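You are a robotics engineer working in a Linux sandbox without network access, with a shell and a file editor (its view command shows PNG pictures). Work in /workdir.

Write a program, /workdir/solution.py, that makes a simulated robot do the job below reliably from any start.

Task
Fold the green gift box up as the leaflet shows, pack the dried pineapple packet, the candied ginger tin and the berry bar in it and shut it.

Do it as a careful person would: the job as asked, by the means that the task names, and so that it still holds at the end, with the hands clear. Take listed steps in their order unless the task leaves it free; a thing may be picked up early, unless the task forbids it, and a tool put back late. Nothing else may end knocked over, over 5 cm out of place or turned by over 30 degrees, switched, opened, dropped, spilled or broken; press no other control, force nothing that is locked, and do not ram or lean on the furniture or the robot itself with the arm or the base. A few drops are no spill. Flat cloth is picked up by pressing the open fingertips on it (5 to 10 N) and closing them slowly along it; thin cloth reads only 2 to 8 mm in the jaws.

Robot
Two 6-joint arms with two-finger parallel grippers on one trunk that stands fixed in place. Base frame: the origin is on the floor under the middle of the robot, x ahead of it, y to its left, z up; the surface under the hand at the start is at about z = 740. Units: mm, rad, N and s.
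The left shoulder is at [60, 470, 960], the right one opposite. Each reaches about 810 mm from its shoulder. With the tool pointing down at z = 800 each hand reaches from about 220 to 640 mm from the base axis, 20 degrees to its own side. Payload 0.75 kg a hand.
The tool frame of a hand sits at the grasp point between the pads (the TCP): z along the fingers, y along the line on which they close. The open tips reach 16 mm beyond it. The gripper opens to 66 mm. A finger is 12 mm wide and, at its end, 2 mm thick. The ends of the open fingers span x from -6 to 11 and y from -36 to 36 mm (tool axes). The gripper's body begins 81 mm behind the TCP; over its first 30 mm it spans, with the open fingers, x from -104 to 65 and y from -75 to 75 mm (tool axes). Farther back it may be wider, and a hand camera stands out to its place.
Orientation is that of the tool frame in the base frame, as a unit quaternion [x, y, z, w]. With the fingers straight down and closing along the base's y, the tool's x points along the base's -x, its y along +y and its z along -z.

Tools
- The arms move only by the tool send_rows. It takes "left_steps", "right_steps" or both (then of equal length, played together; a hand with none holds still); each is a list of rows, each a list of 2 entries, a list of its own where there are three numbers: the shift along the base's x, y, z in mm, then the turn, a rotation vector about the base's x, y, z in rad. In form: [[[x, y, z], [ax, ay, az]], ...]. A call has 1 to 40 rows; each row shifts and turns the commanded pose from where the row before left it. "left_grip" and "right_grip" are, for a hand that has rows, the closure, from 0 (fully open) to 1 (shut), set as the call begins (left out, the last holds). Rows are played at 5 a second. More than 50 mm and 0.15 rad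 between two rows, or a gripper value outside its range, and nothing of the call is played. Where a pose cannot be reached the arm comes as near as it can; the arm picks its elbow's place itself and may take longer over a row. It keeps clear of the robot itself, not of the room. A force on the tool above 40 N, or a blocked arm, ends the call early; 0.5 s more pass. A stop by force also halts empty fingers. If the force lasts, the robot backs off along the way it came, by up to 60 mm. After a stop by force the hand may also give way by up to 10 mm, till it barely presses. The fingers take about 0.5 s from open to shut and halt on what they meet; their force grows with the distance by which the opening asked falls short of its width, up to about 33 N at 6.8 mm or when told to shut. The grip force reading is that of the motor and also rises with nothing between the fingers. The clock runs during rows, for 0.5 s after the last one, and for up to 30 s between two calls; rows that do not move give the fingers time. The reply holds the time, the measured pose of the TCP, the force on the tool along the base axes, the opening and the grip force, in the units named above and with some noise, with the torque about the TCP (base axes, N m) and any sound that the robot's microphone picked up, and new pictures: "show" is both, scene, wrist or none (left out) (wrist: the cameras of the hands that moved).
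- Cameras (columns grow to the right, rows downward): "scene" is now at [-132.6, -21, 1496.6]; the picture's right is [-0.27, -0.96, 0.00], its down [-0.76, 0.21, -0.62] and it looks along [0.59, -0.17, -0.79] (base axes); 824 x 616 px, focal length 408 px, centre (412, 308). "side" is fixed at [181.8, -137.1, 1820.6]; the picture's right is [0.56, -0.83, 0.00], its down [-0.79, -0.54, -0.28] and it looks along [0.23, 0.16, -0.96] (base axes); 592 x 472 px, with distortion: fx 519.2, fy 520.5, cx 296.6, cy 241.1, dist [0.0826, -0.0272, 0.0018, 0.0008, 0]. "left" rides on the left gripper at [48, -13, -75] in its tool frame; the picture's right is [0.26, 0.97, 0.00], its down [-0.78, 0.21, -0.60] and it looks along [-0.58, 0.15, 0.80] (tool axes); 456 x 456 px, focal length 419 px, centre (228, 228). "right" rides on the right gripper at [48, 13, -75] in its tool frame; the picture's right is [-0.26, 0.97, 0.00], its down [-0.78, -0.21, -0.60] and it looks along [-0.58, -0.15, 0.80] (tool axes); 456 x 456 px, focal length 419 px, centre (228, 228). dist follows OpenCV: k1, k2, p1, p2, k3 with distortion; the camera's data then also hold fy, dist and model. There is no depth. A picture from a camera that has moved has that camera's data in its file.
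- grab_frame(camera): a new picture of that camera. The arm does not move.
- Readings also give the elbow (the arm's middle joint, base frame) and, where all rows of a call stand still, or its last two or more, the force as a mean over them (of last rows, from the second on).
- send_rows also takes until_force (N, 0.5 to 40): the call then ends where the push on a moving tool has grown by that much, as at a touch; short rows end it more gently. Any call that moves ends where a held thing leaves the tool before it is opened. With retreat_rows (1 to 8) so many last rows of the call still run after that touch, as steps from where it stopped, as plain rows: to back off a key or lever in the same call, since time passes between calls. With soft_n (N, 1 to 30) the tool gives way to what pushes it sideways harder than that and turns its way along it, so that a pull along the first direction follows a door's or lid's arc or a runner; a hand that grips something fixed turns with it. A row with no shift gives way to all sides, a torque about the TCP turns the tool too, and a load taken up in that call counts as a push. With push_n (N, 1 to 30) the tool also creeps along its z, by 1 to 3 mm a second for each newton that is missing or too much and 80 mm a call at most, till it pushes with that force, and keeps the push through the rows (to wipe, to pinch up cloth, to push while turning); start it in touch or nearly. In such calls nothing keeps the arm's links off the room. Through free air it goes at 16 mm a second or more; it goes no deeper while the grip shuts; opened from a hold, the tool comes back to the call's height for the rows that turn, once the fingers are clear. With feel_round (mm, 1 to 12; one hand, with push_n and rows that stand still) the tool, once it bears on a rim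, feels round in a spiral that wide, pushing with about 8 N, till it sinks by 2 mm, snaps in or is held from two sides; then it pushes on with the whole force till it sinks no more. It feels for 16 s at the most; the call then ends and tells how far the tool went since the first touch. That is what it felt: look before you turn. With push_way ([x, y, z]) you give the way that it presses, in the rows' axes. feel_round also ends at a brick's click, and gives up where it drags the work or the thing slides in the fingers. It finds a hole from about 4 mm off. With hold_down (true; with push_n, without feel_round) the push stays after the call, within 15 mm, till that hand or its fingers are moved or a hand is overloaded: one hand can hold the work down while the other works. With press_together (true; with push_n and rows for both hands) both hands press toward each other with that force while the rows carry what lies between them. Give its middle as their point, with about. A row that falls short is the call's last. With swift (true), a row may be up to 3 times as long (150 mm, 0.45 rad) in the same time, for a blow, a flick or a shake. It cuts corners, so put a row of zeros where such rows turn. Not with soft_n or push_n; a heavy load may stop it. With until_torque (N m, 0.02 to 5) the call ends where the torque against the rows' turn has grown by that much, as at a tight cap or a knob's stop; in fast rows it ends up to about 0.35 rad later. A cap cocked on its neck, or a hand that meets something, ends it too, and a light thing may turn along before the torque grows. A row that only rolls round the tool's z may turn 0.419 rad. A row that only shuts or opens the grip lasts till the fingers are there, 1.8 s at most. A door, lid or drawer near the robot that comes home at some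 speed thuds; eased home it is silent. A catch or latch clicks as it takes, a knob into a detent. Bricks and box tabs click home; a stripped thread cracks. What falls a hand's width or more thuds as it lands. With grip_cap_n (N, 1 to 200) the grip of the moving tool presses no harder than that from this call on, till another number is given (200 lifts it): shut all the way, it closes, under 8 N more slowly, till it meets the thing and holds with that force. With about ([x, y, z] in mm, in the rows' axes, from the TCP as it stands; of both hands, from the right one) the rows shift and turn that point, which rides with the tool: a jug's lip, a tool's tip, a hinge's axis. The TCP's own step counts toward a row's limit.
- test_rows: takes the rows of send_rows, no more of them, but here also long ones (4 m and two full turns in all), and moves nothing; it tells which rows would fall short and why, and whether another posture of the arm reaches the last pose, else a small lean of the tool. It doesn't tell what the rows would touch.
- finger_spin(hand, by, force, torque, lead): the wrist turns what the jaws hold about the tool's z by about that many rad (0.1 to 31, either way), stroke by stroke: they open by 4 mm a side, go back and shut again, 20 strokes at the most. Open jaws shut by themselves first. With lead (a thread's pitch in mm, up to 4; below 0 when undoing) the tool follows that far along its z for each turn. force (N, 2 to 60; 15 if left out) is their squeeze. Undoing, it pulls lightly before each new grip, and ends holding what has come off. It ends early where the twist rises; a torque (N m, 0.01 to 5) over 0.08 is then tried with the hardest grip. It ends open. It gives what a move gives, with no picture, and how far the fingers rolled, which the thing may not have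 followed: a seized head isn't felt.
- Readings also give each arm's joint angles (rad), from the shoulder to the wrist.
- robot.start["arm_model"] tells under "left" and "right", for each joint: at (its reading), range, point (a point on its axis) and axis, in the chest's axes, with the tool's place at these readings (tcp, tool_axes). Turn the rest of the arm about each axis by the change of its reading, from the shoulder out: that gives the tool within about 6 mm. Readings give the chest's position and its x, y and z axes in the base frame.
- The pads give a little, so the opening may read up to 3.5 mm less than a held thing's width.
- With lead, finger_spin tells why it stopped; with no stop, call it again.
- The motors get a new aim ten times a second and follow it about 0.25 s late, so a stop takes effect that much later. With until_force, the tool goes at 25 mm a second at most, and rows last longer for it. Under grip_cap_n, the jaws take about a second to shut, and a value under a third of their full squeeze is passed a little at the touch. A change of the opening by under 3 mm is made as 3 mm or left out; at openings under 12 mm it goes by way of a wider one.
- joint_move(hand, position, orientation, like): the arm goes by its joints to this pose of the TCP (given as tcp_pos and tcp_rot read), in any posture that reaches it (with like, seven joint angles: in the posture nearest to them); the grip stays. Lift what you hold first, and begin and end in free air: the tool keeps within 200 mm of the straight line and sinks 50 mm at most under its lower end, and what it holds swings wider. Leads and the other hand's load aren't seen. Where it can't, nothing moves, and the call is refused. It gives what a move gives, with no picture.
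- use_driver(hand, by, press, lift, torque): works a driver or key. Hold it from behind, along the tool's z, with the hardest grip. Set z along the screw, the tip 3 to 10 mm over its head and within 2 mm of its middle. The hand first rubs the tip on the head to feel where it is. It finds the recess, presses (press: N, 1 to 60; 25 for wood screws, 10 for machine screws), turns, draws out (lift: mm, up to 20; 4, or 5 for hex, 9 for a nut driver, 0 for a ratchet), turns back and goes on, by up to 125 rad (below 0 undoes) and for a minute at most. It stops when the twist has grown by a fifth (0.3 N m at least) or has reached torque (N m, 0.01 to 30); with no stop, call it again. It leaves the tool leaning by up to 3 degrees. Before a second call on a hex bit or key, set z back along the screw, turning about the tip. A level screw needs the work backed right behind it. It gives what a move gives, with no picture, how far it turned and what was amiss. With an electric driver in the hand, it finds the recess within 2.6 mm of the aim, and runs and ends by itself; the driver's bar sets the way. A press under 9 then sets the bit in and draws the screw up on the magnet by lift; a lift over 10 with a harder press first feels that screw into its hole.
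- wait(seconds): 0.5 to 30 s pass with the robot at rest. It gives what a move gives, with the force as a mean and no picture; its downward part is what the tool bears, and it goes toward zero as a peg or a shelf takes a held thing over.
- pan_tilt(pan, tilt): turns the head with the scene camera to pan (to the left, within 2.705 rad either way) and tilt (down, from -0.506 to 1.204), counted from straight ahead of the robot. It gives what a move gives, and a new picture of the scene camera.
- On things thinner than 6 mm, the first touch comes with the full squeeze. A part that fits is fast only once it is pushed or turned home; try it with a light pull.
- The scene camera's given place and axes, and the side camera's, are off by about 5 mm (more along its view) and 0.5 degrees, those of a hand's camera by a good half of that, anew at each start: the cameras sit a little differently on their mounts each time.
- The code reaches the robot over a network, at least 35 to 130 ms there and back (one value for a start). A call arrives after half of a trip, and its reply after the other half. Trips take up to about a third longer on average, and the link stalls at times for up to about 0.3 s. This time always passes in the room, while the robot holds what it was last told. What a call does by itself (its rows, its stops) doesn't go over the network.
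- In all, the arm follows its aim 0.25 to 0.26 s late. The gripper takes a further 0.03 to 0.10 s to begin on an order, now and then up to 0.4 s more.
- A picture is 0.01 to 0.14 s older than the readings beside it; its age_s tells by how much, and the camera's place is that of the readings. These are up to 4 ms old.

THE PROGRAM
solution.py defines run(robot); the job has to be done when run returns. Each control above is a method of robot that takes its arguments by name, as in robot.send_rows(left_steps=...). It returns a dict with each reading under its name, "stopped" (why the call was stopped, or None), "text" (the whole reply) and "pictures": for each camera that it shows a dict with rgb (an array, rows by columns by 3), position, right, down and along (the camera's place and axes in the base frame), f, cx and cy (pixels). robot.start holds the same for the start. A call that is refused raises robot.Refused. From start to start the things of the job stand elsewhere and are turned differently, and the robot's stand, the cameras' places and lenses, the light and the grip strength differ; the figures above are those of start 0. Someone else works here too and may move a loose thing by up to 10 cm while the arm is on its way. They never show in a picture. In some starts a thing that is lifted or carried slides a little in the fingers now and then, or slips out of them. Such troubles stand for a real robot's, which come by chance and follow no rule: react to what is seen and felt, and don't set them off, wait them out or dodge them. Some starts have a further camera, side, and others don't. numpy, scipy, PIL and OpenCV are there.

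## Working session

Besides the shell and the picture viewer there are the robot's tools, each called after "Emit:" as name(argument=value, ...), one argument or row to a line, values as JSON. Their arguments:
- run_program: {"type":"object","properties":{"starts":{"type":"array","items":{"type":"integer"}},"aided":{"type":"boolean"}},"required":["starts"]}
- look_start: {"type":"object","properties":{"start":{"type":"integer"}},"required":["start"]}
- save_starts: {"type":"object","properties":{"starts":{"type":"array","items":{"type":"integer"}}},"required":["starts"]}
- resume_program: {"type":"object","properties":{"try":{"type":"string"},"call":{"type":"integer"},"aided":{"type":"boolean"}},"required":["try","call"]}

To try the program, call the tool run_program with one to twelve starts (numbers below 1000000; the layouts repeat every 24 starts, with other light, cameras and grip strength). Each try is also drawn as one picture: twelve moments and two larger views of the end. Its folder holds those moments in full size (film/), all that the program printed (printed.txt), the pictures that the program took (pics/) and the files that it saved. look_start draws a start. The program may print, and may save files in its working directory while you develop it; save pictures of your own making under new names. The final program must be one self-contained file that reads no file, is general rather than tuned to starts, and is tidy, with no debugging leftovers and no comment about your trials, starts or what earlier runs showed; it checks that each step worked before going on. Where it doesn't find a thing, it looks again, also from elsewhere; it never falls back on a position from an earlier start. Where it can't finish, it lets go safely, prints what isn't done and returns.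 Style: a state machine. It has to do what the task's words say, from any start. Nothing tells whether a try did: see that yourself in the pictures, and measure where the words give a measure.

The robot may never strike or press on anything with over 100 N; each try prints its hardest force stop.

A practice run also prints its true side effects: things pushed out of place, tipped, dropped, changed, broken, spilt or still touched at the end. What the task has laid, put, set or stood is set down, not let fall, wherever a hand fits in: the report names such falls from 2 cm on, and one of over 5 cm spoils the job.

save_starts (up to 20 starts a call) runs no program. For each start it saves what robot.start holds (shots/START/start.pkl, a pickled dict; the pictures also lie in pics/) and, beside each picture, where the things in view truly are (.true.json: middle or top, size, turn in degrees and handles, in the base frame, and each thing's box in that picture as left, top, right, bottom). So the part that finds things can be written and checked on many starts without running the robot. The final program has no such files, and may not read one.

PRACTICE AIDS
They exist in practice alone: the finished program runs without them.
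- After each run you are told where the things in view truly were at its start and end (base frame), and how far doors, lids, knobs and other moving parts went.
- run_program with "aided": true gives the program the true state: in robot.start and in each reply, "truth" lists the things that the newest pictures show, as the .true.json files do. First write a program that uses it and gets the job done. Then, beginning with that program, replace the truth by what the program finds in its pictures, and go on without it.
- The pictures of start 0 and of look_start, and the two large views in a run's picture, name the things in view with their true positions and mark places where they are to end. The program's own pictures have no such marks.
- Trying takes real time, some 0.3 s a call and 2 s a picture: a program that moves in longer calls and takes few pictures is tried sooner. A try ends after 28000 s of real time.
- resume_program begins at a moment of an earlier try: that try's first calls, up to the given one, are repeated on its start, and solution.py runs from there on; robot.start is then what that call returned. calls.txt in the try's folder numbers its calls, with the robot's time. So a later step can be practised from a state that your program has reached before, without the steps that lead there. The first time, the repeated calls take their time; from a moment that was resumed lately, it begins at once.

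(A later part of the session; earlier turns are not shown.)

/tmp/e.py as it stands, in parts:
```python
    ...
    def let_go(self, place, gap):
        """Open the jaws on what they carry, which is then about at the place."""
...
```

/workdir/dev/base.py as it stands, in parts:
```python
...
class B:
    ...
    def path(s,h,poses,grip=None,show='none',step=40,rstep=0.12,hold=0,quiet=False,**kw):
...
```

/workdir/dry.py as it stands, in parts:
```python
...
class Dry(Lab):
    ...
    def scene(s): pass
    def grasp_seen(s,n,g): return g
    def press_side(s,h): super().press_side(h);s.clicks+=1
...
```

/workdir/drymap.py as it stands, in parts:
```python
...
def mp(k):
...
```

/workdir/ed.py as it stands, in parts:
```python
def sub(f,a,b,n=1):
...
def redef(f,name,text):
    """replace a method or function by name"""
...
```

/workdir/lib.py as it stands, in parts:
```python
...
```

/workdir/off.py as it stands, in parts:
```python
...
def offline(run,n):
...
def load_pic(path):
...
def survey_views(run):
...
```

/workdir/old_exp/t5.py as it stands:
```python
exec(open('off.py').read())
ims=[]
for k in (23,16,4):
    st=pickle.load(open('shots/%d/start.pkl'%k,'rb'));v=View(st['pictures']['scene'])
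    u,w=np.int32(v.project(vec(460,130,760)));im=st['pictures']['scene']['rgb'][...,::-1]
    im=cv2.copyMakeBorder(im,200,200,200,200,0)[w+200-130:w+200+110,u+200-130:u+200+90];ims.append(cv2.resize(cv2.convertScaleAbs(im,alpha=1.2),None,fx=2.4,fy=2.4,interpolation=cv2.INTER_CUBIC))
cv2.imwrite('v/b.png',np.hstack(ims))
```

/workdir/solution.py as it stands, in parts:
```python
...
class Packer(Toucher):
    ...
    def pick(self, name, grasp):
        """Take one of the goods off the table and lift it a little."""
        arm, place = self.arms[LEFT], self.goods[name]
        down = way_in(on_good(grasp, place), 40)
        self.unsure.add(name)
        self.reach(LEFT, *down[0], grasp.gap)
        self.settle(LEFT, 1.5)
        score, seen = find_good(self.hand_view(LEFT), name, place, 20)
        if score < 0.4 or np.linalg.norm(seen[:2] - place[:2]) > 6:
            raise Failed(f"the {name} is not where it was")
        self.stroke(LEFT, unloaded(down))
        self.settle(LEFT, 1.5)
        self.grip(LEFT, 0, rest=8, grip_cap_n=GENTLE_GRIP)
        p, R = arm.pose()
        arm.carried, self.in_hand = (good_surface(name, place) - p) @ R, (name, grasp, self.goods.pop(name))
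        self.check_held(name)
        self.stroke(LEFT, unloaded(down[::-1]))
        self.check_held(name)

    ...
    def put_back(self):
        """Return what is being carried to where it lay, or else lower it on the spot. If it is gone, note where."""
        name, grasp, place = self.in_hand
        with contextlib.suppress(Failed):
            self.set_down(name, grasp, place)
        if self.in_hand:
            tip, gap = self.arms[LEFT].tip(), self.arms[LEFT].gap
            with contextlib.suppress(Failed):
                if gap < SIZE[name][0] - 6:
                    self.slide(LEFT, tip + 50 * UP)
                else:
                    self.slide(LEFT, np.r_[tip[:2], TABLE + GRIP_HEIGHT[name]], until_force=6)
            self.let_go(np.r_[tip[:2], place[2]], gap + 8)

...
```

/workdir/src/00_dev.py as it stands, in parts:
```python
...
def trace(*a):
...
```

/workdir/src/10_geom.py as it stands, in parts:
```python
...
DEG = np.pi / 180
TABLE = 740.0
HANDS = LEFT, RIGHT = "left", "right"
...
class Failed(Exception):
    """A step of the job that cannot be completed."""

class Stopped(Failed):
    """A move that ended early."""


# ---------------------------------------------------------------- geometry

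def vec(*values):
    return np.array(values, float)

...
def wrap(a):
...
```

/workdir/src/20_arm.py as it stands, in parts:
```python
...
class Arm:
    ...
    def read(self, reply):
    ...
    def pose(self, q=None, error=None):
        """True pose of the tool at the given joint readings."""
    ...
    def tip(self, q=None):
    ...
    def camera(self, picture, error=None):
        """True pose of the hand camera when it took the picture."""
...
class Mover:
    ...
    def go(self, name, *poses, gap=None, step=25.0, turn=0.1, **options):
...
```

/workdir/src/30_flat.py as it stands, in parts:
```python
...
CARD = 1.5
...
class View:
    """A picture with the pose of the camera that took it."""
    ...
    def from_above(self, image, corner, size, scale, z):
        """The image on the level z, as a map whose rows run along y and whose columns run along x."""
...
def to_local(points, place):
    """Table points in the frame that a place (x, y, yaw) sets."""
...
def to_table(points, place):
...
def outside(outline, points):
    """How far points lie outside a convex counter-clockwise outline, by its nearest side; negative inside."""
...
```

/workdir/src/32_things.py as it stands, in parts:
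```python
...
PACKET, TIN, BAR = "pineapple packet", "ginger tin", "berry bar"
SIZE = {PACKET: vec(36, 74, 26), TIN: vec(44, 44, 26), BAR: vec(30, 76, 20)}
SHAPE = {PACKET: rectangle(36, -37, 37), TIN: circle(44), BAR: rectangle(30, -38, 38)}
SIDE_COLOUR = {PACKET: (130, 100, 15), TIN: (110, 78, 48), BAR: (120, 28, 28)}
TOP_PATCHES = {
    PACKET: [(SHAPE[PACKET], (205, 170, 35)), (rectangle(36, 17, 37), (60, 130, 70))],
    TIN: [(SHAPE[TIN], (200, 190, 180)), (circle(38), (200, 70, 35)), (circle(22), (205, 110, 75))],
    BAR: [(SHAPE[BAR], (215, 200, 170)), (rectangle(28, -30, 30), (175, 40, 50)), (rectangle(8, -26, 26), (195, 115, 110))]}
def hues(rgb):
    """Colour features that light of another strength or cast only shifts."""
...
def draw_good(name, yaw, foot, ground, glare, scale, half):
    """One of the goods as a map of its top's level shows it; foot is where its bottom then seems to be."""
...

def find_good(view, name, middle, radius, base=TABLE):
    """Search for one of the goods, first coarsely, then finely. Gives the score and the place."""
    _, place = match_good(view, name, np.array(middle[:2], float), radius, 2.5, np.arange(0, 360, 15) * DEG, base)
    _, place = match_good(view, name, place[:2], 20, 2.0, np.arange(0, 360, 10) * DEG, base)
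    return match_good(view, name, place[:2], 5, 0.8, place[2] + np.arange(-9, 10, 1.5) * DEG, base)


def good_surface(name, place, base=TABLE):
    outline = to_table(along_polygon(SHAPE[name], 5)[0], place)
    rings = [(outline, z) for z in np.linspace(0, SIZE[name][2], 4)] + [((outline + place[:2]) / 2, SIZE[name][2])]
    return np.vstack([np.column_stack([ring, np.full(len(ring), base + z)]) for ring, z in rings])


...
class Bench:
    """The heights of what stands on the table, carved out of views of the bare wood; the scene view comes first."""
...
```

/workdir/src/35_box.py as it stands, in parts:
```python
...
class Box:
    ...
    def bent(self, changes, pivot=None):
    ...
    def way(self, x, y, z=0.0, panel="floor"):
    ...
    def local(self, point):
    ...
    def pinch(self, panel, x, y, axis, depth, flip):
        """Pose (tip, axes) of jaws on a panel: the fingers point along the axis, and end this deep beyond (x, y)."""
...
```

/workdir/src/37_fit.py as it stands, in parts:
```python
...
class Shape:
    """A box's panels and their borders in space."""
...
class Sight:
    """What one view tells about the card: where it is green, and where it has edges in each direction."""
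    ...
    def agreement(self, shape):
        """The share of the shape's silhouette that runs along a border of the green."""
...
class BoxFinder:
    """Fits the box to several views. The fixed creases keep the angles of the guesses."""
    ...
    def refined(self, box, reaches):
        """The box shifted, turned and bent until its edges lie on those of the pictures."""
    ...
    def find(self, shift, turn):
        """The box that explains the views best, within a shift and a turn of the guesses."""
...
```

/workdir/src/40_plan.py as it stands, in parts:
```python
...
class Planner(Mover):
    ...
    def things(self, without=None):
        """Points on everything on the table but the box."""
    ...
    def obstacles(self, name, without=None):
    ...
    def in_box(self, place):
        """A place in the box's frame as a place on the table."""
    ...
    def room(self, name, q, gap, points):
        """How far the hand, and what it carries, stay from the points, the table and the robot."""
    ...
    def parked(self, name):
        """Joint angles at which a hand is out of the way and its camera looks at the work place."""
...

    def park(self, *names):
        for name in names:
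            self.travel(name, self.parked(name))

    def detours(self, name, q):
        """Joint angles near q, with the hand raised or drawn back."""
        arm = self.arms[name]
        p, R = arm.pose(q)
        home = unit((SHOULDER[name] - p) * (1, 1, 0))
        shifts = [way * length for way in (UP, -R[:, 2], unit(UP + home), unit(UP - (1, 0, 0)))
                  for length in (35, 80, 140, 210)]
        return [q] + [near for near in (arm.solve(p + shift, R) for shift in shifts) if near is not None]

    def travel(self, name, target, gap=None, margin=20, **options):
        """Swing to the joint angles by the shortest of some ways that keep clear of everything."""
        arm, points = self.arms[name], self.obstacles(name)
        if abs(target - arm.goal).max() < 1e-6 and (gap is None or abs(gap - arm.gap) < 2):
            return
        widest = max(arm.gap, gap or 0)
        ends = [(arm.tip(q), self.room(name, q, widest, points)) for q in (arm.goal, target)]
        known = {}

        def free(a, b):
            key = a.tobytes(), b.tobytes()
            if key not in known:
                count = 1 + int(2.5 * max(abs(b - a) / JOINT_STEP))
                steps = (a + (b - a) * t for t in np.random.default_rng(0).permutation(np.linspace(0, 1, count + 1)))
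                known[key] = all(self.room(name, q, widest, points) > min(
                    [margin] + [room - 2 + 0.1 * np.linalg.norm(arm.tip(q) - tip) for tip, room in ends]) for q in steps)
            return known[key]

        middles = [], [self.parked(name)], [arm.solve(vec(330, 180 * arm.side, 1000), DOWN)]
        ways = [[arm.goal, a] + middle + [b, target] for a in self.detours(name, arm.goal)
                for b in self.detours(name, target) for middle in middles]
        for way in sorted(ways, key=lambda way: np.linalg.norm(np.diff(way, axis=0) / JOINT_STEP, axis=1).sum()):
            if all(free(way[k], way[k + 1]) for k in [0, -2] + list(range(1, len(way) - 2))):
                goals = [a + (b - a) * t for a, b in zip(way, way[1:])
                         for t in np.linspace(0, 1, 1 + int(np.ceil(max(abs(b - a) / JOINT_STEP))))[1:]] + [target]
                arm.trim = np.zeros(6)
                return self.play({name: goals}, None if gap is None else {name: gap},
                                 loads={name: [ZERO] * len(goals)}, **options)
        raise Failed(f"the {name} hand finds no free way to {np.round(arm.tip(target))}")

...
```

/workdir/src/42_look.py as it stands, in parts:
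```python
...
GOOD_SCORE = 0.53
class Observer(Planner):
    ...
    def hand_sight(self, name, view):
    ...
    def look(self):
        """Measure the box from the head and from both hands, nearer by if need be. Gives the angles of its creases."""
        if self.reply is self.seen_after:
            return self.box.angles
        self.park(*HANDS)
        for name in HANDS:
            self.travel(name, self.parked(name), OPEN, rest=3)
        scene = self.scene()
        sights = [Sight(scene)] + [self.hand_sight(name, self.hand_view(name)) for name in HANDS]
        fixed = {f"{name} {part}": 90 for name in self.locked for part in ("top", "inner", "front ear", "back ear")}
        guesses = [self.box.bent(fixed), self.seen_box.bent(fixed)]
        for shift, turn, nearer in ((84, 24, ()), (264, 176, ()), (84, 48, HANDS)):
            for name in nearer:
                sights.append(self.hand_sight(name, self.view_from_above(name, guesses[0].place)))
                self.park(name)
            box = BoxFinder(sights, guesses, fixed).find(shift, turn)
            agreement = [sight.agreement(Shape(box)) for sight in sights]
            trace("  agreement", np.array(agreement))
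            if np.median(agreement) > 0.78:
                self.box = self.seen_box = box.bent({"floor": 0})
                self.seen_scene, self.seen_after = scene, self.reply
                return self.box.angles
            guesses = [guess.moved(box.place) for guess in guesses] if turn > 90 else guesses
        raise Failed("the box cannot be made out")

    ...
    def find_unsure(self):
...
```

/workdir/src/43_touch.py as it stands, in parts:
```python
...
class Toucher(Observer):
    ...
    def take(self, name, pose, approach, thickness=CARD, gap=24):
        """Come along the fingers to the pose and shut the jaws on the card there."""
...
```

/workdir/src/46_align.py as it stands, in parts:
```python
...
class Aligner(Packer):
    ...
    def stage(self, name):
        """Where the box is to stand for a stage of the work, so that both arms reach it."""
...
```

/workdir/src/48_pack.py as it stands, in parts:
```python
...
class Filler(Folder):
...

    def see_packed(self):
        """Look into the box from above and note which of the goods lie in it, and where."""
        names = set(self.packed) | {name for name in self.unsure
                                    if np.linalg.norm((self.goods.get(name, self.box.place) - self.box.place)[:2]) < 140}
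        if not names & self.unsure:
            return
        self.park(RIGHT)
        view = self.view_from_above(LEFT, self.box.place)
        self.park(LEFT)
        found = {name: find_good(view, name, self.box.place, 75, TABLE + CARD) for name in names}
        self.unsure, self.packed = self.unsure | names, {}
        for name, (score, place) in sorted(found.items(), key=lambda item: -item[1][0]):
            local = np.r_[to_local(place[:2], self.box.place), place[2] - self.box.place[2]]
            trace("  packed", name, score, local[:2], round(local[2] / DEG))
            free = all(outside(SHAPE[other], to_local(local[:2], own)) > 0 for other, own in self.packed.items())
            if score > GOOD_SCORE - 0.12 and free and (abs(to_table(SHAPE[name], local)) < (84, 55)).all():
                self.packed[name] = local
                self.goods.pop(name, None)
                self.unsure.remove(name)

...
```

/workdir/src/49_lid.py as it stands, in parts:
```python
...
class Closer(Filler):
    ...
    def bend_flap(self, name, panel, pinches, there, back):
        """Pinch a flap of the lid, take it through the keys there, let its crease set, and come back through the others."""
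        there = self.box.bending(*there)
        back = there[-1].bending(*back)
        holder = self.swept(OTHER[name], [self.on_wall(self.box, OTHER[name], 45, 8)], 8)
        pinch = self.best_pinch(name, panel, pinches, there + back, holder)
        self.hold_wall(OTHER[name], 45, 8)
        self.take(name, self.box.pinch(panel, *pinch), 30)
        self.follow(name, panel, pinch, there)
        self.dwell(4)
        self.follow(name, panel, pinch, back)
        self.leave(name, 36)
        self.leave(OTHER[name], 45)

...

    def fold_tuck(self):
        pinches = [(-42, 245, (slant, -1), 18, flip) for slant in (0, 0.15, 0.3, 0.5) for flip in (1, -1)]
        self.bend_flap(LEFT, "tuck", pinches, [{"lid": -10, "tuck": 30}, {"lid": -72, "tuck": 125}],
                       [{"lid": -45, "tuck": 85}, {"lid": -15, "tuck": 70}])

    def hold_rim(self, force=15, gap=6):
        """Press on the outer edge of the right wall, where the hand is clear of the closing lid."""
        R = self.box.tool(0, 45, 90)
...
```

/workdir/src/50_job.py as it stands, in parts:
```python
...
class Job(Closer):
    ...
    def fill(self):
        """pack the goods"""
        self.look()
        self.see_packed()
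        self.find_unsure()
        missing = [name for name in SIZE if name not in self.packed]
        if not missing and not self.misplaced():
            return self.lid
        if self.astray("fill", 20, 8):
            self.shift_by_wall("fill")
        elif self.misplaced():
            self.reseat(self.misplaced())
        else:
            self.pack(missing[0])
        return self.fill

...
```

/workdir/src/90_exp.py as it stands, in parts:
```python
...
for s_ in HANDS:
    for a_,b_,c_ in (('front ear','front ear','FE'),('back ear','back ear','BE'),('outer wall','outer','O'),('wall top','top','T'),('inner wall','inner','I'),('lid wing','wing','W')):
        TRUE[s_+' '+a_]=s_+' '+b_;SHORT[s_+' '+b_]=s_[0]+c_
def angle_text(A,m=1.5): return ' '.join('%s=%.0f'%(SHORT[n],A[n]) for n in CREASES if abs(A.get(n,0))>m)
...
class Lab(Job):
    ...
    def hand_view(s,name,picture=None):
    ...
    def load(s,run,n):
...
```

```bash
cd /workdir; cat > /tmp/t3.py <<'E'
exec(open('/workdir/off.py').read())
out=[]
for k in (25,26,28,29,30,31,34,35,37,38,46):
    run='089_start%d'%k;D='/workdir/runs/'+run
    ns=sorted(int(f.split('_')[-1][:-4]) for f in glob.glob(D+'/state_*'))
    F=sorted((int(os.path.basename(f).split('_')[0]),os.path.basename(f)[:-4].split('_')[1],f) for f in glob.glob(D+'/pics/*.png'))
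    looks=[n for n,c,f in F if c=='right' and (n-1,'left') in {(a,b) for a,b,_ in F}]
    for i,(n,c,f) in enumerate(F):
        if c=='left' and i>3 and [x[1] for x in F[i-3:i]]==['scene','left','right'] and n>300:
            m=min(ns,key=lambda x:abs(x-F[i-1][0]))
            d=pickle.load(open(D+'/state_%d.pkl'%m,'rb'))
            if not(d['d']['unsure']): continue
            s=offline(run,m);p=load_pic(f);v=View(p,s.arms[LEFT].camera(p))
            hit=v.at+np.array(s.arms[LEFT].camera(p)[1][:,2])*(760-v.at[2])/s.arms[LEFT].camera(p)[1][2,2]
            if np.linalg.norm(hit[:2]-s.box.place[:2])>15 or abs(wrap(s.box.place[2]+150*DEG))>.3: continue
            exp={g:s.in_box(pl) for g,pl in s.packed.items()};exp.update({g:s.goods[g] for g in s.unsure if g in s.goods})
            out.append((k,n,f,s.arms[LEFT].camera(p),s.box.place,exp));print(k,n,m,[g[:3] for g in exp],end='; ')
pickle.dump(out,open('/tmp/packed_views.pkl','wb'))
ims=[]
for k,n,f,cam,pl,exp in out[::3]:
    v=View(load_pic(f),cam);t=v.from_above(v.image,pl[:2]-100,(200,200),1.0,TABLE+26);ims.append(np.uint8(t.clip(0,255))[...,::-1])
ims+= [ims[0]*0]*(-len(ims)%6)
cv2.imwrite('/workdir/v/a.png',np.vstack([np.hstack(ims[i:i+6]) for i in range(0,len(ims),6)]))
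E
python3 /tmp/t3.py 2>&1 | tail; python3 -c "import cv2;print(cv2.__version__)"; grep -n "class View" -A48 src/30_flat.py
```

```text
25 542 533 ['pin', 'gin']; 25 565 552 ['pin', 'gin', 'ber']; 26 461 452 ['pin', 'gin']; 28 534 527 ['pin', 'gin']; 28 558 548 ['gin', 'pin']; 28 639 608 ['gin', 'pin']; 29 564 568 ['pin', 'gin', 'ber']; 29 588 594 ['pin', 'gin', 'ber']; 30 603 593 ['pin', 'gin']; 31 503 493 ['pin', 'gin']; 34 527 522 ['pin', 'gin']; 35 514 508 ['pin', 'gin']; 37 558 564 ['pin', 'gin', 'ber']; 37 582 589 ['pin', 'gin', 'ber']; 38 537 531 ['pin', 'gin']; 46 511 517 ['pin', 'gin', 'ber']; 46 536 543 ['pin', 'gin', 'ber']; 4.12.0
29:class View:
30-    """A picture with the pose of the camera that took it."""
31-
32-    def __init__(self, picture, pose=None):
33-        self.picture = picture
34-        self.at, self.axes = pose or picture_pose(picture)
35-        self.f, self.centre = picture["f"], vec(picture["cx"], picture["cy"]) - 0.5
36-        self.image = cv2.GaussianBlur(picture["rgb"].astype(np.float32), (0, 0), 0.8)
37-        red, green = self.image[..., 0], self.image[..., 1]
38-        self.greenness = (green - red) / (green + red + 20)
39-
40-    def project(self, points):
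41-        local = (np.asarray(points, float) - self.at) @ self.axes
42-        return local[..., :2] / np.maximum(local[..., 2:], 1) * self.f + self.centre
43-
44-    def rays(self, pixels):
45-        return np.column_stack([(pixels - self.centre) / self.f, np.ones(len(pixels))])
46-
47-    def on_level(self, pixels, z, pose=None):
48-        """Where the pixels' rays meet the level z, and their depths there."""
49-        at, axes = pose or (self.at, self.axes)
50-        rays = self.rays(pixels) @ axes.T
51-        depth = (z - at[2]) / np.minimum(rays[:, 2], -1e-3)
52-        return at[:2] + rays[:, :2] * depth[:, None], depth
53-
54-    def from_above(self, image, corner, size, scale, z):
55-        """The image on the level z, as a map whose rows run along y and whose columns run along x."""
56-        x, y = np.meshgrid(corner[0] + scale * np.arange(size[0]), corner[1] + scale * np.arange(size[1]))
57-        pixels = self.project(np.dstack([x, y, np.full(x.shape, z)])).astype(np.float32)
58-        return cv2.remap(image, pixels[..., 0], pixels[..., 1], cv2.INTER_LINEAR)
59-
60-    def card_mask(self):
61-        mask = (self.greenness > 0.08) & (self.image[..., 1] > 1.12 * self.image[..., 2])
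62-        return cv2.morphologyEx(mask.astype(np.uint8), cv2.MORPH_OPEN, np.ones((3, 3)))
63-
64-    def wood_mask(self):
65-        mask = (self.greenness < -0.04) & (self.image[..., 0] > 1.3 * self.image[..., 2]) & (self.image[..., 0] > 55)
66-        return cv2.morphologyEx(mask.astype(np.uint8), cv2.MORPH_OPEN, np.ones((3, 3)))
67-
68-    def bare_mask(self, blank):
69-        """Pixels that show the bare table or the flat blank on it."""
70-        warmth, wood = np.log((self.image[..., 0] + 20) / (self.image[..., 2] + 20)), self.wood_mask() > 0
71-        bare = np.zeros(wood.shape, np.uint8)
72-        if wood.mean() > 0.1:
73-            bare = wood & (abs(warmth - np.percentile(warmth[wood], 75)) < 0.25)
74-            bare &= abs(self.greenness - np.percentile(self.greenness[wood], 35)) < 0.09
75-            bare = cv2.erode(np.uint8(bare) * 255, np.ones((3, 3)))
76-        rim = np.column_stack([to_table((RIM + 10 * RIM_NORMALS)[::8], blank), np.full(len(RIM[::8]), TABLE)])
77-        return cv2.fillConvexPoly(bare, cv2.convexHull(np.int32(self.project(rim))), 255)
```

View /workdir/v/a.png

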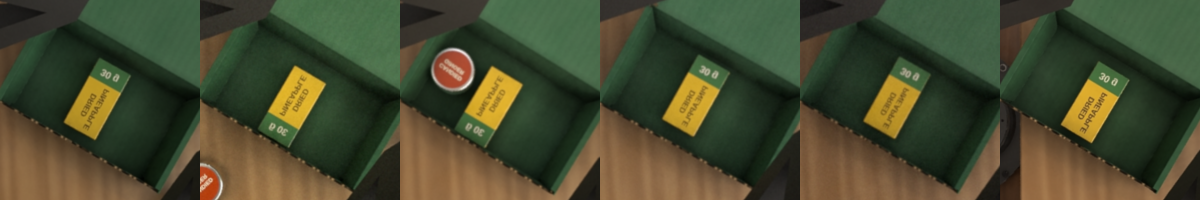

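```bash
cd /workdir; cat > /tmp/t3.py <<'E'
exec(open('/workdir/off.py').read())
out=[]
for k in (25,26,28,29,30,31,34,35,37,38,46):
    run='089_start%d'%k;D='/workdir/runs/'+run
    ns=sorted(int(f.split('_')[-1][:-4]) for f in glob.glob(D+'/state_*'))
    s=offline(run,ns[-1]);a=s.arms[LEFT]
    F=sorted((int(os.path.basename(f).split('_')[0]),os.path.basename(f)[:-4].split('_')[1],f) for f in glob.glob(D+'/pics/*.png'))
    for i,(n,c,f) in enumerate(F):
        if c=='left' and i>3 and [x[1] for x in F[i-3:i]]==['scene','left','right'] and n>300:
            p=load_pic(f);cam=a.camera(p);hit=cam[0]+cam[1][:,2]*(760-cam[0][2])/cam[1][2,2]
            if np.linalg.norm(hit[:2]-s.stage('fill')[:2])>25: continue
            out.append((k,n,f,cam,hit))
pickle.dump(out,open('/tmp/packed_views.pkl','wb'));print(len(out))
ims=[]
for k,n,f,cam,pl in out:
    v=View(load_pic(f),cam);t=v.from_above(v.image,pl[:2]-100,(150,150),1.33,TABLE+26);t=np.uint8(t.clip(0,255))[...,::-1].copy();cv2.putText(t,'%d %d'%(k,n),(2,12),0,.4,(255,255,255));ims.append(t)
ims+= [ims[0]*0]*(-len(ims)%8)
cv2.imwrite('/workdir/v/a.png',np.vstack([np.hstack(ims[i:i+8]) for i in range(0,len(ims),8)]))
E
python3 /tmp/t3.py 2>&1 | tail
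```

```text
37
```

View /workdir/v/a.png

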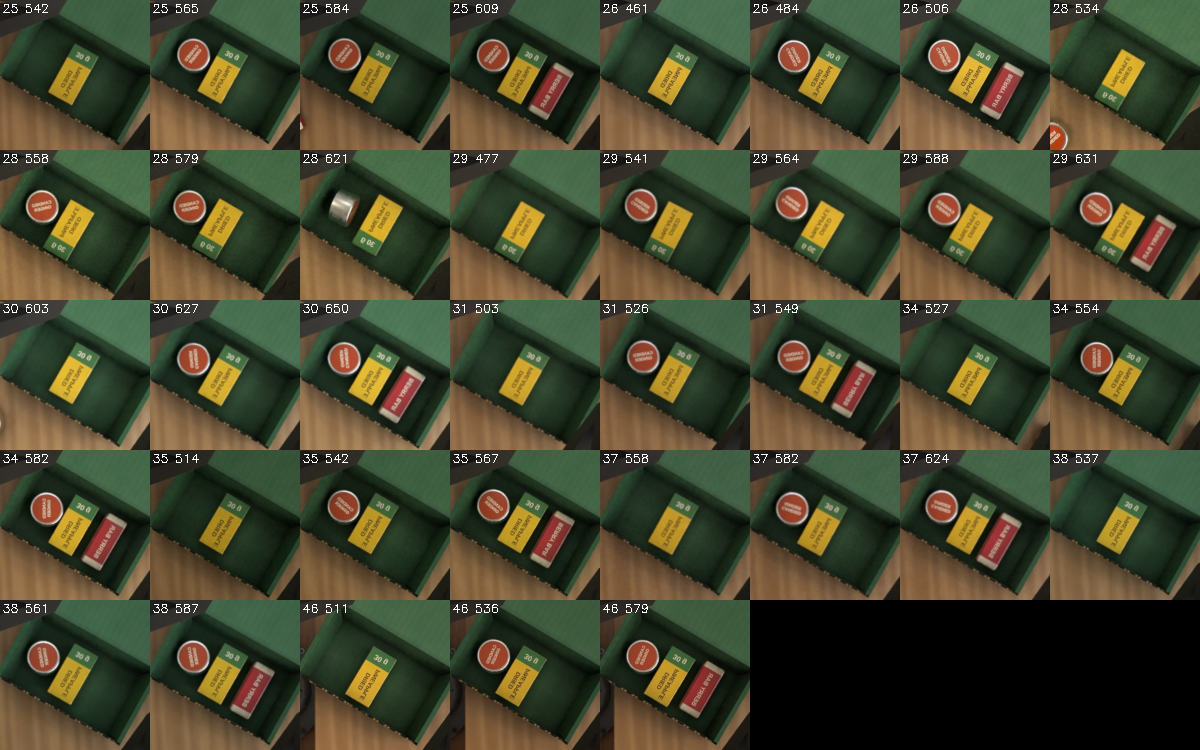

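```bash
cd /workdir; cat > /tmp/t4.py <<'E'
exec(open('/workdir/lib.py').read())
import pickle,json
def load_pic(path):
    d=json.load(open(path[:-4]+'.json'));d['rgb']=cv2.imread(path)[...,::-1].copy();return d
V=pickle.load(open('/tmp/packed_views.pkl','rb'))
cnt=dict(zip([(k,n) for k,n,*_ in V],[1,2,2,3,1,2,3,1, 2,2,1.5,1,2,2,2,3, 1,2,3,1,2,3,1,2, 3,1,2,3,1,2,3,1, 2,3,1,2,3]))
old=match_good
def make(maskw,pct):
  def match_good(view, name, middle, radius, scale, yaws, base):
    height = SIZE[name][2]
    half, reach = int((SIZE[name][1] / 2 + 10) / scale), int((radius + SIZE[name][1] / 2 + 10) / scale)
    top = view.from_above(view.image, middle - reach * scale, (2 * reach + 1,) * 2, scale, base + height)
    seen = (top.max(2) > 60) | (np.ptp(top, axis=2) > np.minimum(20,.35*top.max(2)+2))
    best = 0.0, np.r_[middle, 0]
    if seen.mean() < 0.05:
        return best
    ground = np.median(top[seen], axis=0)
    top[~seen] = ground
    noise = np.random.default_rng(0).normal(0, 0.04, top.shape).astype(np.float32)
    features, foot = hues(top) + noise, (view.at[:2] - middle) * height / (view.at[2] - base)
    light=(max(ground.max(),pct)/160)**.7
    for yaw in [0.0] if name == TIN else yaws:
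        for glare in (0, 0.35):
            drawing = hues(draw2(name, yaw, foot, ground, glare, scale, half,light))
            mask=None
            if maskw:
                g=(np.indices(drawing.shape[:2])[::-1].transpose(1,2,0)-half)*scale
                mask=np.uint8(outside(SHAPE[name],to_local(g,vec(0,0,yaw)))<maskw)
            _, score, _, where = cv2.minMaxLoc(np.nan_to_num(cv2.matchTemplate(features, drawing, cv2.TM_CCOEFF_NORMED,mask=mask),posinf=0))
            if score > best[0]:
                best = score, np.r_[middle + (np.array(where) + half - reach) * scale, yaw]
    return best
  return match_good
def draw2(name, yaw, foot, ground, glare, scale, half,light):
    drawing = np.full((4 * half + 2, 4 * half + 2, 3), ground, np.uint8)
    layers = [(SHAPE[name], vec(*SIDE_COLOUR[name]), foot * depth) for depth in (1, 0.66, 0.33)]
    layers += [(shape, colour + glare * (235 - vec(*colour)), (0, 0)) for shape, colour in TOP_PATCHES[name]]
    for shape, colour, shift in layers:
        corners = to_table(shape, np.r_[shift, yaw]) * 2 / scale + 2 * half + 0.5
        cv2.fillPoly(drawing, [np.int32(np.round(corners * 16))],(colour * light).tolist(), cv2.LINE_AA, 4)
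    return cv2.GaussianBlur(cv2.resize(drawing, (2 * half + 1,) * 2, interpolation=cv2.INTER_AREA), (0, 0), 0.8)
for tag,f in (('old',old),('seen',make(0,0)),('light',make(0,130)),('mask6',make(6,130))):
    match_good=f;res={g:([],[]) for g in SIZE};t0=time.time();flip=[]
    for k,n,fn,cam,pl in V:
        v=View(load_pic(fn),cam)
        for i,g in enumerate(SIZE):
            sc,p=find_good(v,g,pl,75,TABLE+CARD);res[g][0 if cnt[k,n]>=i+1 else 1].append(sc)
            if g==PACKET:
                s2,_=match_good(v,g,p[:2],25,1.5,p[2]+np.pi+np.arange(-3,4,3)*DEG,TABLE+CARD);flip.append(sc-s2)
    print(tag,round(time.time()-t0),*['%s in %s out %s |'%(g[:3],np.round(np.percentile(a,(0,10,50)),2),np.round(np.percentile(b or [0],(90,100)),2)) for g,(a,b) in res.items()],'flip',np.round(np.percentile(flip,(0,50)),2))
E
python3 /tmp/t4.py 2>&1 | tail
```

```text
old 20 pin in [0.63 0.63 0.71] out [0. 0.] | gin in [0.42 0.44 0.49] out [0.21 0.44] | ber in [0.65 0.65 0.69] out [0.35 0.45] | flip [-0.02  0.09]
seen 22 pin in [0.62 0.63 0.68] out [0. 0.] | gin in [0.36 0.38 0.42] out [0.21 0.3 ] | ber in [0.52 0.52 0.55] out [0.33 0.45] | flip [-0.02  0.08]
light 23 pin in [0.62 0.63 0.69] out [0. 0.] | gin in [0.36 0.38 0.42] out [0.28 0.38] | ber in [0.53 0.53 0.55] out [0.33 0.43] | flip [-0.02  0.08]
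mask6 88 pin in [0.72 0.73 0.8 ] out [0. 0.] | gin in [0.53 0.55 0.59] out [0.22 0.38] | ber in [0.67 0.68 0.7 ] out [0.31 0.32] | flip [-0.01  0.11]
```

```bash
cd /workdir; python3 - <<'E'
exec(open('/workdir/ed.py').read())
sub('32','''def match_good(view, name, middle, radius, scale, yaws, base):
    """Best score and place (x, y, yaw) of one of the goods, lying flat within the radius of the middle."""''','''def match_good(view, name, middle, radius, scale, yaws, base, border=None):
    """Best score and place (x, y, yaw) of one of the goods, lying flat within the radius of the middle.

    With a border, only so much of its surroundings counts."""''')
sub('32','''    for yaw in [0.0] if name == TIN else yaws:
        for glare in (0, 0.35):
            drawing = hues(draw_good(name, yaw, foot, ground, glare, scale, half))
            _, score, _, where = cv2.minMaxLoc(cv2.matchTemplate(features, drawing, cv2.TM_CCOEFF_NORMED))
''','''    grid = np.dstack(np.meshgrid(*[np.arange(-half, half + 1) * scale] * 2))
    for yaw in [0.0] if name == TIN else yaws:
        mask = border and np.uint8(outside(SHAPE[name], to_local(grid, vec(0, 0, yaw))) < border)
        for glare in (0, 0.35):
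            drawing = hues(draw_good(name, yaw, foot, ground, glare, scale, half))
            _, score, _, where = cv2.minMaxLoc(cv2.matchTemplate(features, drawing, cv2.TM_CCOEFF_NORMED, mask=mask))
''')
redef('32','find_good','''def find_good(view, name, middle, radius, base=TABLE, turn=180):
    """Search for one of the goods, first coarsely, then finely. Gives the score and the place.

    Under 180, turn tells by how many degrees it may be off the middle's yaw. Off the table it lies among other things."""
    yaws = (middle[2] if turn < 180 else 0) + np.arange(-turn, turn, 5) * DEG
    _, place = match_good(view, name, np.array(middle[:2], float), radius, 2.5, yaws[::3], base)
    _, place = match_good(view, name, place[:2], min(radius, 20), 2.0, yaws[::2], base)
    return match_good(view, name, place[:2], 5, 0.8, place[2] + np.arange(-9, 10, 1.5) * DEG, base, 6 if base > TABLE else None)
''')
E
python3 - <<'E'
t=open('/tmp/t4.py').read().replace("(('old',old),('seen',make(0,0)),('light',make(0,130)),('mask6',make(6,130)))","(('old',old),)")
open('/tmp/t5.py','w').write(t)
E
python3 /tmp/t5.py
```

```text
old 39 pin in [0.75 0.81 0.83] out [0. 0.] | gin in [0.62 0.66 0.7 ] out [0.23 0.36] | ber in [0.77 0.78 0.79] out [0.33 0.36] | flip [0.01 0.22]
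```

```bash
cd /workdir; python3 - <<'E'
exec(open('/workdir/ed.py').read())
redef('32','find_good','''def find_good(view, name, middle, radius, base=TABLE):
    """Search for one of the goods, first coarsely, then finely. Gives the score and the place."""
    _, place = match_good(view, name, np.array(middle[:2], float), radius, 2.5, np.arange(0, 360, 15) * DEG, base)
    _, place = match_good(view, name, place[:2], 20, 2.0, np.arange(0, 360, 10) * DEG, base)
    return match_good(view, name, place[:2], 5, 0.8, place[2] + np.arange(-9, 10, 1.5) * DEG, base)


def find_again(view, name, place, radius, base=TABLE):
    """Search for one of the goods near a place, turned much as it is there, and maybe close beside other things."""
    _, place = match_good(view, name, place[:2], radius, 2.0, place[2] + np.arange(-20, 21, 10) * DEG, base)
    return match_good(view, name, place[:2], 5, 0.8, place[2] + np.arange(-9, 10, 1.5) * DEG, base, 6)
''')
sub('44','''        score, seen = find_good(self.hand_view(LEFT), name, place, 20)
''','''        score, seen = find_again(self.hand_view(LEFT), name, place, 20)
        trace("  before pick", name, score, seen - place)
''')
redef('44','grasp_seen','''    def carried_at(self, grasp):
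        """The place of what is being carried, the level of its bottom, and its axes."""
        axes = self.arms[LEFT].pose()[1] @ grasp.axes.T
        x, y, level = self.arms[LEFT].tip() - axes @ grasp.tip
        return vec(x, y, np.arctan2(axes[1, 0], axes[0, 0])), level, axes

    def grasp_seen(self, name, grasp):
        """The grasp as the hand's camera shows it: what is carried may have slid in the jaws."""
        place, level, axes = self.carried_at(grasp)
        score, seen = find_again(self.hand_view(LEFT), name, place, 22, level)
        slid = np.r_[seen[:2] - place[:2], 0] @ axes
        trace("  in hand", name, score, slid @ grasp.axes)
        slid -= (slid @ grasp.axes[:, 1]) * grasp.axes[:, 1]
        return grasp._replace(tip=grasp.tip - slid) if score > GOOD_SCORE and np.linalg.norm(slid) > 3 else grasp
''')
sub('44','''            self.let_go(np.r_[tip[:2], place[2]], gap + 8)''','''            self.let_go(self.carried_at(grasp)[0], gap + 8)''')
sub('48','''        found = {name: find_good(view, name, self.box.place, 75, TABLE + CARD) for name in names}
''','''        found = {name: self.find_packed(view, name) for name in names}
''')
sub('48','''            if score > GOOD_SCORE - 0.12 and free and (abs(to_table(SHAPE[name], local)) < (84, 55)).all():''','''            if score > GOOD_SCORE and free and (abs(local[:2]) < (75, 45)).all():''')
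sub('48','''    def see_packed(self):''','''    def find_packed(self, view, name):
        """Score and place of one of the goods in the box. The packet's green end is hard to tell from the card, so the
        turn that it was left with is preferred."""
        anywhere = find_good(view, name, self.box.place, 75, TABLE + CARD)[1]
        left_at = self.in_box(self.packed[name]) if name in self.packed else self.goods.get(name, anywhere)
        near, other = (find_again(view, name, place, 25, TABLE + CARD) for place in (left_at, anywhere))
        return near if near[0] > other[0] - 0.08 else other

    def see_packed(self):''')
sub('50','''        self.see_packed()
        self.find_unsure()
''','''        self.see_packed()
        self.find_unsure()
        self.park(LEFT)
''')
sub('49','''    def fold_tuck(self):
        pinches = [(-42, 245, (slant, -1), 18, flip) for slant in (0, 0.15, 0.3, 0.5) for flip in (1, -1)]
''','''    def fold_tuck(self):
        """Crease the tuck. Where it leans away from the robot, the jaws stand it upright as they shut on it."""
        lid, tuck = self.box.angles["lid"], self.box.angles["tuck"]
        lean = max(0, -lid - tuck)
        self.box = self.box.bent({"lid": lid - 0.35 * lean, "tuck": tuck + 1.35 * lean})
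        pinches = [(-42, 245, (slant, -1), 18, flip) for slant in (0.2, 0.3, 0.4, 0.5) for flip in (1, -1)]
''')
sub('49','''        self.take(name, self.box.pinch(panel, *pinch), 30)''','''        self.take(name, self.box.pinch(panel, *pinch), 30, gap=28)''')
# escape
sub('10','''class Stopped(Failed):
    """A move that ended early."""
''','''class Stopped(Failed):
    """A move that ended early."""


class HemmedIn(Failed):
    """A hand that finds no free way."""
''')
redef('40','park','''    def park(self, *names):
        """Take hands out of the way. One that is hemmed in goes last, and first straight to where it has most room."""
        hemmed_in = []
        for name in names:
            try:
                self.travel(name, self.parked(name))
            except HemmedIn:
                hemmed_in.append(name)
        for name in hemmed_in:
            arm, points = self.arms[name], self.obstacles(name)
            self.go(name, arm.pose(max(self.detours(name, arm.goal), key=lambda q: min(self.room(name, q, arm.gap, points), 25))))
            self.travel(name, self.parked(name))
''')
sub('40','raise Failed(f"the {name} hand finds no free way','raise HemmedIn(f"the {name} hand finds no free way')
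E
cat ed.py; grep -n "class BoxFinder" -B2 -A95 src/37_fit.py
```

```text
def sub(f,a,b,n=1):
    import glob
    f=glob.glob('/workdir/src/'+f+'*')[0] if '/' not in f else f
    s=open(f).read(); assert a in s,(f,a); open(f,'w').write(s.replace(a,b,n))
def redef(f,name,text):
    """replace a method or function by name"""
    import glob,re
    f=glob.glob('/workdir/src/'+f+'*')[0];L=open(f).read().split('\n')
    i=next(k for k,l in enumerate(L) if re.match(r'\s*def %s\('%name,l));ind=len(L[i])-len(L[i].lstrip())
    j=next((k for k in range(i+1,len(L)) if L[k].strip() and len(L[k])-len(L[k].lstrip())<=ind),len(L))
    while not L[j-1].strip(): j-=1
    new=text.strip('\n').split('\n') if text.strip() else []
    if not new and j<len(L) and not L[j].strip(): j+=1
    open(f,'w').write('\n'.join(L[:i]+new+L[j:]))
160-
161-
162:class BoxFinder:
163-    """Fits the box to several views. The fixed creases keep the angles of the guesses."""
164-
165-    def __init__(self, sights, guesses, fixed):
166-        self.sights, self.guesses = sights, guesses
167-        self.free = [name for name in PANELS if name not in fixed]
168-
169-    def score(self, box):
170-        surprises = sum(all(abs(box.angles[name] - guess.angles[name]) > 10 for guess in self.guesses) for name in PANELS)
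171-        shape = Shape(box)
172-        return sum(sight.score(shape) for sight in self.sights) - 6 * surprises
173-
174-    def slid(self, box, shift, turn):
175-        """The box at the place, within a shift and a turn of its own, where it covers the most green."""
176-        middle = np.r_[box.place[:2], 0]
177-        points = (box.surface()[::16] - middle) @ rz(box.place[2])
178-        shifts = np.mgrid[-shift:shift + 1:12, -shift:shift + 1:12, :1].reshape(3, -1).T + middle
179-        cards, best = [cv2.GaussianBlur(sight.card, (0, 0), 3) for sight in self.sights], (-np.inf, None)
180-        for yaw in box.place[2] + np.arange(-turn, turn + 1, 8) * DEG:
181-            pixels = (np.float32(sight.view.project(shifts[:, None] + points @ rz(yaw).T)) for sight in self.sights)
182-            scores = sum(cv2.remap(card, own, None, cv2.INTER_NEAREST).sum(1) for card, own in zip(cards, pixels))
183-            if scores.max() > best[0]:
184-                best = scores.max(), np.r_[shifts[scores.argmax(), :2], wrap(yaw)]
185-        return box.moved(best[1])
186-
187-    def refined(self, box, reaches):
188-        """The box shifted, turned and bent until its edges lie on those of the pictures."""
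189-        def shape_at(values):
190-            return Shape(Box(values[:3] * (1, 1, DEG), box.angles | dict(zip(self.free, values[3:]))))
191-
192-        first = values = np.r_[box.place / (1, 1, DEG), [box.angles[name] for name in self.free]]
193-        size = np.r_[30, 30, 15, [1e-3 if name == "floor" and box.angles[name] < 2 else 4 for name in self.free]]
194-        for reach in reaches:
195-            shape = shape_at(values)
196-            nudged = np.array([shape_at(values + step).points for step in 0.1 * np.eye(len(values))])
197-            slopes, misses, weights = map(np.concatenate, zip(*[sight.matches(shape, nudged, reach) for sight in self.sights]))
198-            slopes, step = slopes / 0.1, np.zeros(len(values))
199-            for _ in range(4):
200-                weight = weights / (1 + (2 * (misses - slopes @ step) / reach) ** 2) / reach
201-                step = np.linalg.solve(slopes.T * weight @ slopes + np.diag(size ** -2.0),
202-                                       slopes.T * weight @ misses + (first - values) / size ** 2)
203-            values = values + step
204-        return shape_at(values).box
205-
206-    def find(self, shift, turn):
207-        """The box that explains the views best, within a shift and a turn of the guesses."""
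208-        starts = self.guesses + [self.slid(guess, shift, turn) for guess in self.guesses]
209-        box = max((self.refined(start, (8, 6, 4, 3, 2)) for start in starts), key=self.score)
210-        best = self.score(box)
211-        for _ in range(4):
212-            before = best
213-            for name in self.free:
214-                other = max(map(box.bent, ways_to_bend(box, name)), key=self.score, default=box)
215-                if abs(other.angles[name] - box.angles[name]) > 3:
216-                    other = self.refined(other, (4, 3, 2))
217-                    if self.score(other) > best + 1:
218-                        box, best = other, self.score(other)
219-            if best < before + 30:
220-                break
221-        return self.refined(box, (2, 1.5, 1.5))
```

```bash
cd /workdir; tail -5 runs/089_start32/out.txt | cut -c1-200; tail -3 runs/089_start32/calls.txt | cut -c1-200; cat runs/089_start32/printed.txt | tail -5; ls runs/089_start32; du -sh runs; df -h . | tail -1; free -m
```

```text
  good pineapple packet [594.54  30.72] 81 true [593.97  31.75 753.   -98.     0.  ]
STEP pack pineapple packet call 500
  good pineapple packet [594.54  30.72] 81 true [593.97  31.75 753.   -98.     0.  ]
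STEP draw_nearer pineapple packet call 500
drag left [-1.77  2.79 -0.49] [ 5.  -4.   1.5]
512 1290.4 s grab_frame
513 1290.7 s grab_frame
514 1290.8 s grab_frame
Trouble while trying to pack the goods: a move fell short: stopped in row 5 (left hand): the held thing left the tool; the commanded pose is now the measured one
Trouble while trying to pack the goods: the pineapple packet is not where it was
bench.pkl
calls.txt
detail.txt
film
film.png
out.txt
pics
printed.txt
solution.py
state_104.pkl
state_135.pkl
state_154.pkl
state_173.pkl
state_197.pkl
state_219.pkl
state_234.pkl
state_252.pkl
state_275.pkl
state_298.pkl
state_322.pkl
state_345.pkl
state_36.pkl
state_363.pkl
state_400.pkl
state_415.pkl
state_452.pkl
state_469.pkl
state_487.pkl
state_498.pkl
state_52.pkl
state_61.pkl
state_73.pkl
state_80.pkl
state_92.pkl
6.2G	runs
/dev/vda        252G  7.9G   74G  10% /
               total        used        free      shared  buff/cache   available
Mem:            3984         364        3272          13         586        3620
Swap:              0           0           0
```

```bash
cd /workdir; ls runs/089_start32/pics | sort -n | grep png | tail -4; cat > /tmp/t6.py <<'E'
exec(open('/workdir/off.py').read())
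import resource
rss=lambda:resource.getrusage(0).ru_maxrss//1024
print('start',rss())
run='089_start32';D='/workdir/runs/'+run;s=offline(run,498)
F=sorted((int(os.path.basename(f).split('_')[0]),os.path.basename(f)[:-4].split('_')[1],f) for f in glob.glob(D+'/pics/*.png'))[-3:]
P={c:load_pic(f) for n,c,f in F}
sights=[Sight(View(P['scene']))]+[s.hand_sight(h,View(P[h],s.arms[h].camera(P[h]))) for h in HANDS]
fixed = {f"{name} {part}": 90 for name in s.locked for part in ("top", "inner", "front ear", "back ear")}
for sh,t in ((84,24),(264,176)):
    t0=time.time();b=BoxFinder(sights,[s.box.bent(fixed)]*2,fixed).find(sh,t);print(b.place,angle_text(b.angles),[x.agreement(Shape(b)) for x in sights],time.time()-t0,rss())
o,V=survey_views(run);print(len(V),rss());t0=time.time();Bench(V,o.box.place,o.goods);print(rss(),time.time()-t0)
E
python3 /tmp/t6.py
```

```text
536_scene.png
542_scene.png
543_left.png
544_right.png
start 112
[394.39   9.07  -2.63] F=91 B=90 Lid=-79 lFE=90 lBE=90 lO=88 lT=90 lI=90 rFE=90 rBE=90 rW=56 rO=89 rT=90 rI=90 [np.float64(1.0), np.float64(0.9987980769230769), np.float64(0.9567496723460026)] 1.8134167194366455 253
[394.39   9.07  -2.63] F=91 B=90 Lid=-79 lFE=90 lBE=90 lO=88 lT=90 lI=90 rFE=90 rBE=90 rW=56 rO=89 rT=90 rI=90 [np.float64(1.0), np.float64(0.9987980769230769), np.float64(0.9567496723460026)] 5.157901048660278 271
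22 348
390 0.6710696220397949
```

```bash
cd /workdir; grep -n "map_bench\|self.views\|self.found\|Bench(" src/*.py dry.py off.py drymap.py | cut -c1-170; cat > /tmp/t7.py <<'E'
import resource
rss=lambda:resource.getrusage(0).ru_maxrss//1024
exec(open('/workdir/off.py').read())
print('start',rss())
run='089_start32';D='/workdir/runs/'+run;s=offline(run,498);print('loaded',rss())
F=sorted((int(os.path.basename(f).split('_')[0]),os.path.basename(f)[:-4].split('_')[1],f) for f in glob.glob(D+'/pics/*.png'))[-3:]
P={c:load_pic(f) for n,c,f in F}
sights=[Sight(View(P['scene']))]+[s.hand_sight(h,View(P[h],s.arms[h].camera(P[h]))) for h in HANDS];print('sights',rss())
fixed = {f"{name} {part}": 90 for name in s.locked for part in ("top", "inner", "front ear", "back ear")}
B=BoxFinder(sights,[s.box.bent(fixed)]*2,fixed);B.slid(s.box,84,24);print('slid',rss());B.refined(s.box,(8,6));print('ref',rss());B.find(84,24);print(rss())
E
python3 /tmp/t7.py; sed -n 1,160p src/37_fit.py | grep -n "class Sight" -A50 | head -90
```

```text
src/42_look.py:14:        self.views = []      # those that the map of the bench is made of
src/42_look.py:15:        self.found = None    # the places in which the blank and the goods were first found
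src/42_look.py:49:    def map_bench(self, views):
src/42_look.py:51:        self.views += views
src/42_look.py:52:        self.bench = Bench(self.views, *self.found)
src/44_goods.py:152:        self.map_bench([self.view_from_above(LEFT, place, turn) for turn in (-0.8, 0, 0.8)])
src/50_job.py:24:        self.views = [self.see_blank()]
src/50_job.py:25:        matches = {name: find_good(self.views[0], name, (450, 50), 330) for name in SIZE}
src/50_job.py:27:        self.found = self.box.place, dict(self.goods)
src/50_job.py:28:        self.map_bench([])
src/50_job.py:29:        self.map_bench(self.calibrate_arm(LEFT) + self.calibrate_arm(RIGHT))
src/50_job.py:30:        self.map_bench([self.view_from_above(LEFT, spot) for spot in ((340, 330), (480, 330), (400, 170))])
src/50_job.py:33:        self.found = self.box.place, dict(self.goods)
src/50_job.py:34:        self.map_bench([])
src/90_exp.py:89:    def map_bench(s,views):
src/90_exp.py:90:        if s.found is not None: super().map_bench(views)
dry.py:36:    if not os.path.exists(f): o,V=survey_views(k);pickle.dump((Bench(V,o.box.place,o.goods).__dict__,o.box.place,o.goods),open(f,'wb'))
start 112
loaded 114
sights 252
slid 252
ref 253
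253
73:class Sight:
74-    """What one view tells about the card: where it is green, and where it has edges in each direction."""
75-
76-    def __init__(self, view, hidden=()):
77-        self.view = view
78-        self.clear = np.ones(view.greenness.shape, np.uint8)
79-        for points in hidden:
80-            cv2.fillConvexPoly(self.clear, cv2.convexHull(np.int32(view.project(points))), 0)
81-        self.clear = cv2.erode(self.clear, np.ones((11, 11)), borderValue=0)
82-        red, green, blue = cv2.split(view.image)
83-        self.card = np.clip(np.minimum(view.greenness - 0.02, (green - blue) / (green + blue + 20)) / 0.06, -1, 1) * self.clear
84-        gain = cv2.dilate(np.uint8(self.card > 0.5), np.ones((7, 7))) * self.clear / (cv2.GaussianBlur(green, (0, 0), 3) + 20)
85-        y, x = np.float32(np.mgrid[-5:6, -5:6])
86-        self.edges, self.near_edges = np.zeros((2, TURNS, *green.shape), np.float32)
87-        for k in range(TURNS):
88-            c, s = np.float32((np.cos(k * np.pi / TURNS), np.sin(k * np.pi / TURNS)))
89-            kernel = (x * c + y * s) * np.exp(-((x * c + y * s) / 1.1) ** 2 - ((y * c - x * s) / 3.6) ** 2)
90-            self.edges[k] = gain * cv2.magnitude(*(cv2.filter2D(channel, -1, kernel / abs(kernel).sum())
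91-                                                   for channel in (green, 1.5 * (green - red))))
92-            beside = np.maximum(*(cv2.warpAffine(self.edges[k], np.array([[1, 0, d * c], [0, 1, d * s]]), green.shape[::-1])
93-                                  for d in (-1, 1)))
94-            ridge = (self.edges[k] > beside) * self.edges[k] ** 2
95-            self.near_edges[k] = cv2.GaussianBlur(cv2.dilate(ridge / (ridge + EDGE_HALF ** 2), np.ones((3, 3))), (0, 0), 1.2)
96-        self.near_edges -= 0.5 * np.roll(self.near_edges, TURNS // 2, 0)
97-
98-    def borders(self, shape):
99-        """The shape's edges that this view shows: their indices, pixels, normals, direction numbers and lengths."""
100-        index = np.nonzero(shape.in_sight(self.view.at))[0]
101-        pixels = self.view.project(shape.points[index])
102-        u, v = np.int32(pixels + 0.5).clip(0, np.array(self.clear.shape[::-1]) - 1).T
103-        index, pixels = index[self.clear[v, u] > 0], pixels[self.clear[v, u] > 0]
104-        ways = self.view.project(shape.points[index] + shape.details[0][index]) - pixels
105-        lengths = np.hypot(*ways.T) + 1e-6
106-        normals = ways[:, ::-1] * (1, -1) / lengths[:, None]
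107-        turns = np.int32(np.round(np.arctan2(normals[:, 1], normals[:, 0]) * TURNS / np.pi)) % TURNS
108-        return index, pixels, normals, turns, lengths * BORDER_STEP / crowding(pixels, normals, lengths * BORDER_STEP)
109-
110-    def silhouette(self, shape):
111-        mask = np.zeros(self.clear.shape, np.uint8)
112-        for outline in shape.details[3]:
113-            cv2.fillConvexPoly(mask, np.int32(self.view.project(outline) * 8 + 0.5), 1, shift=3)
114-        return mask
115-
116-    def score(self, shape):
117-        """How well the shape explains this view."""
118-        mask = self.silhouette(shape)
119-        _, pixels, _, turns, lengths = self.borders(shape)
120-        u, v = np.int32(pixels + 0.5).T
121-        return (AREA_WEIGHT * cv2.mean(self.card, mask)[0] * cv2.countNonZero(mask)
122-                + lengths @ (self.near_edges[turns, v, u] - EDGE_BASE))
123-
```

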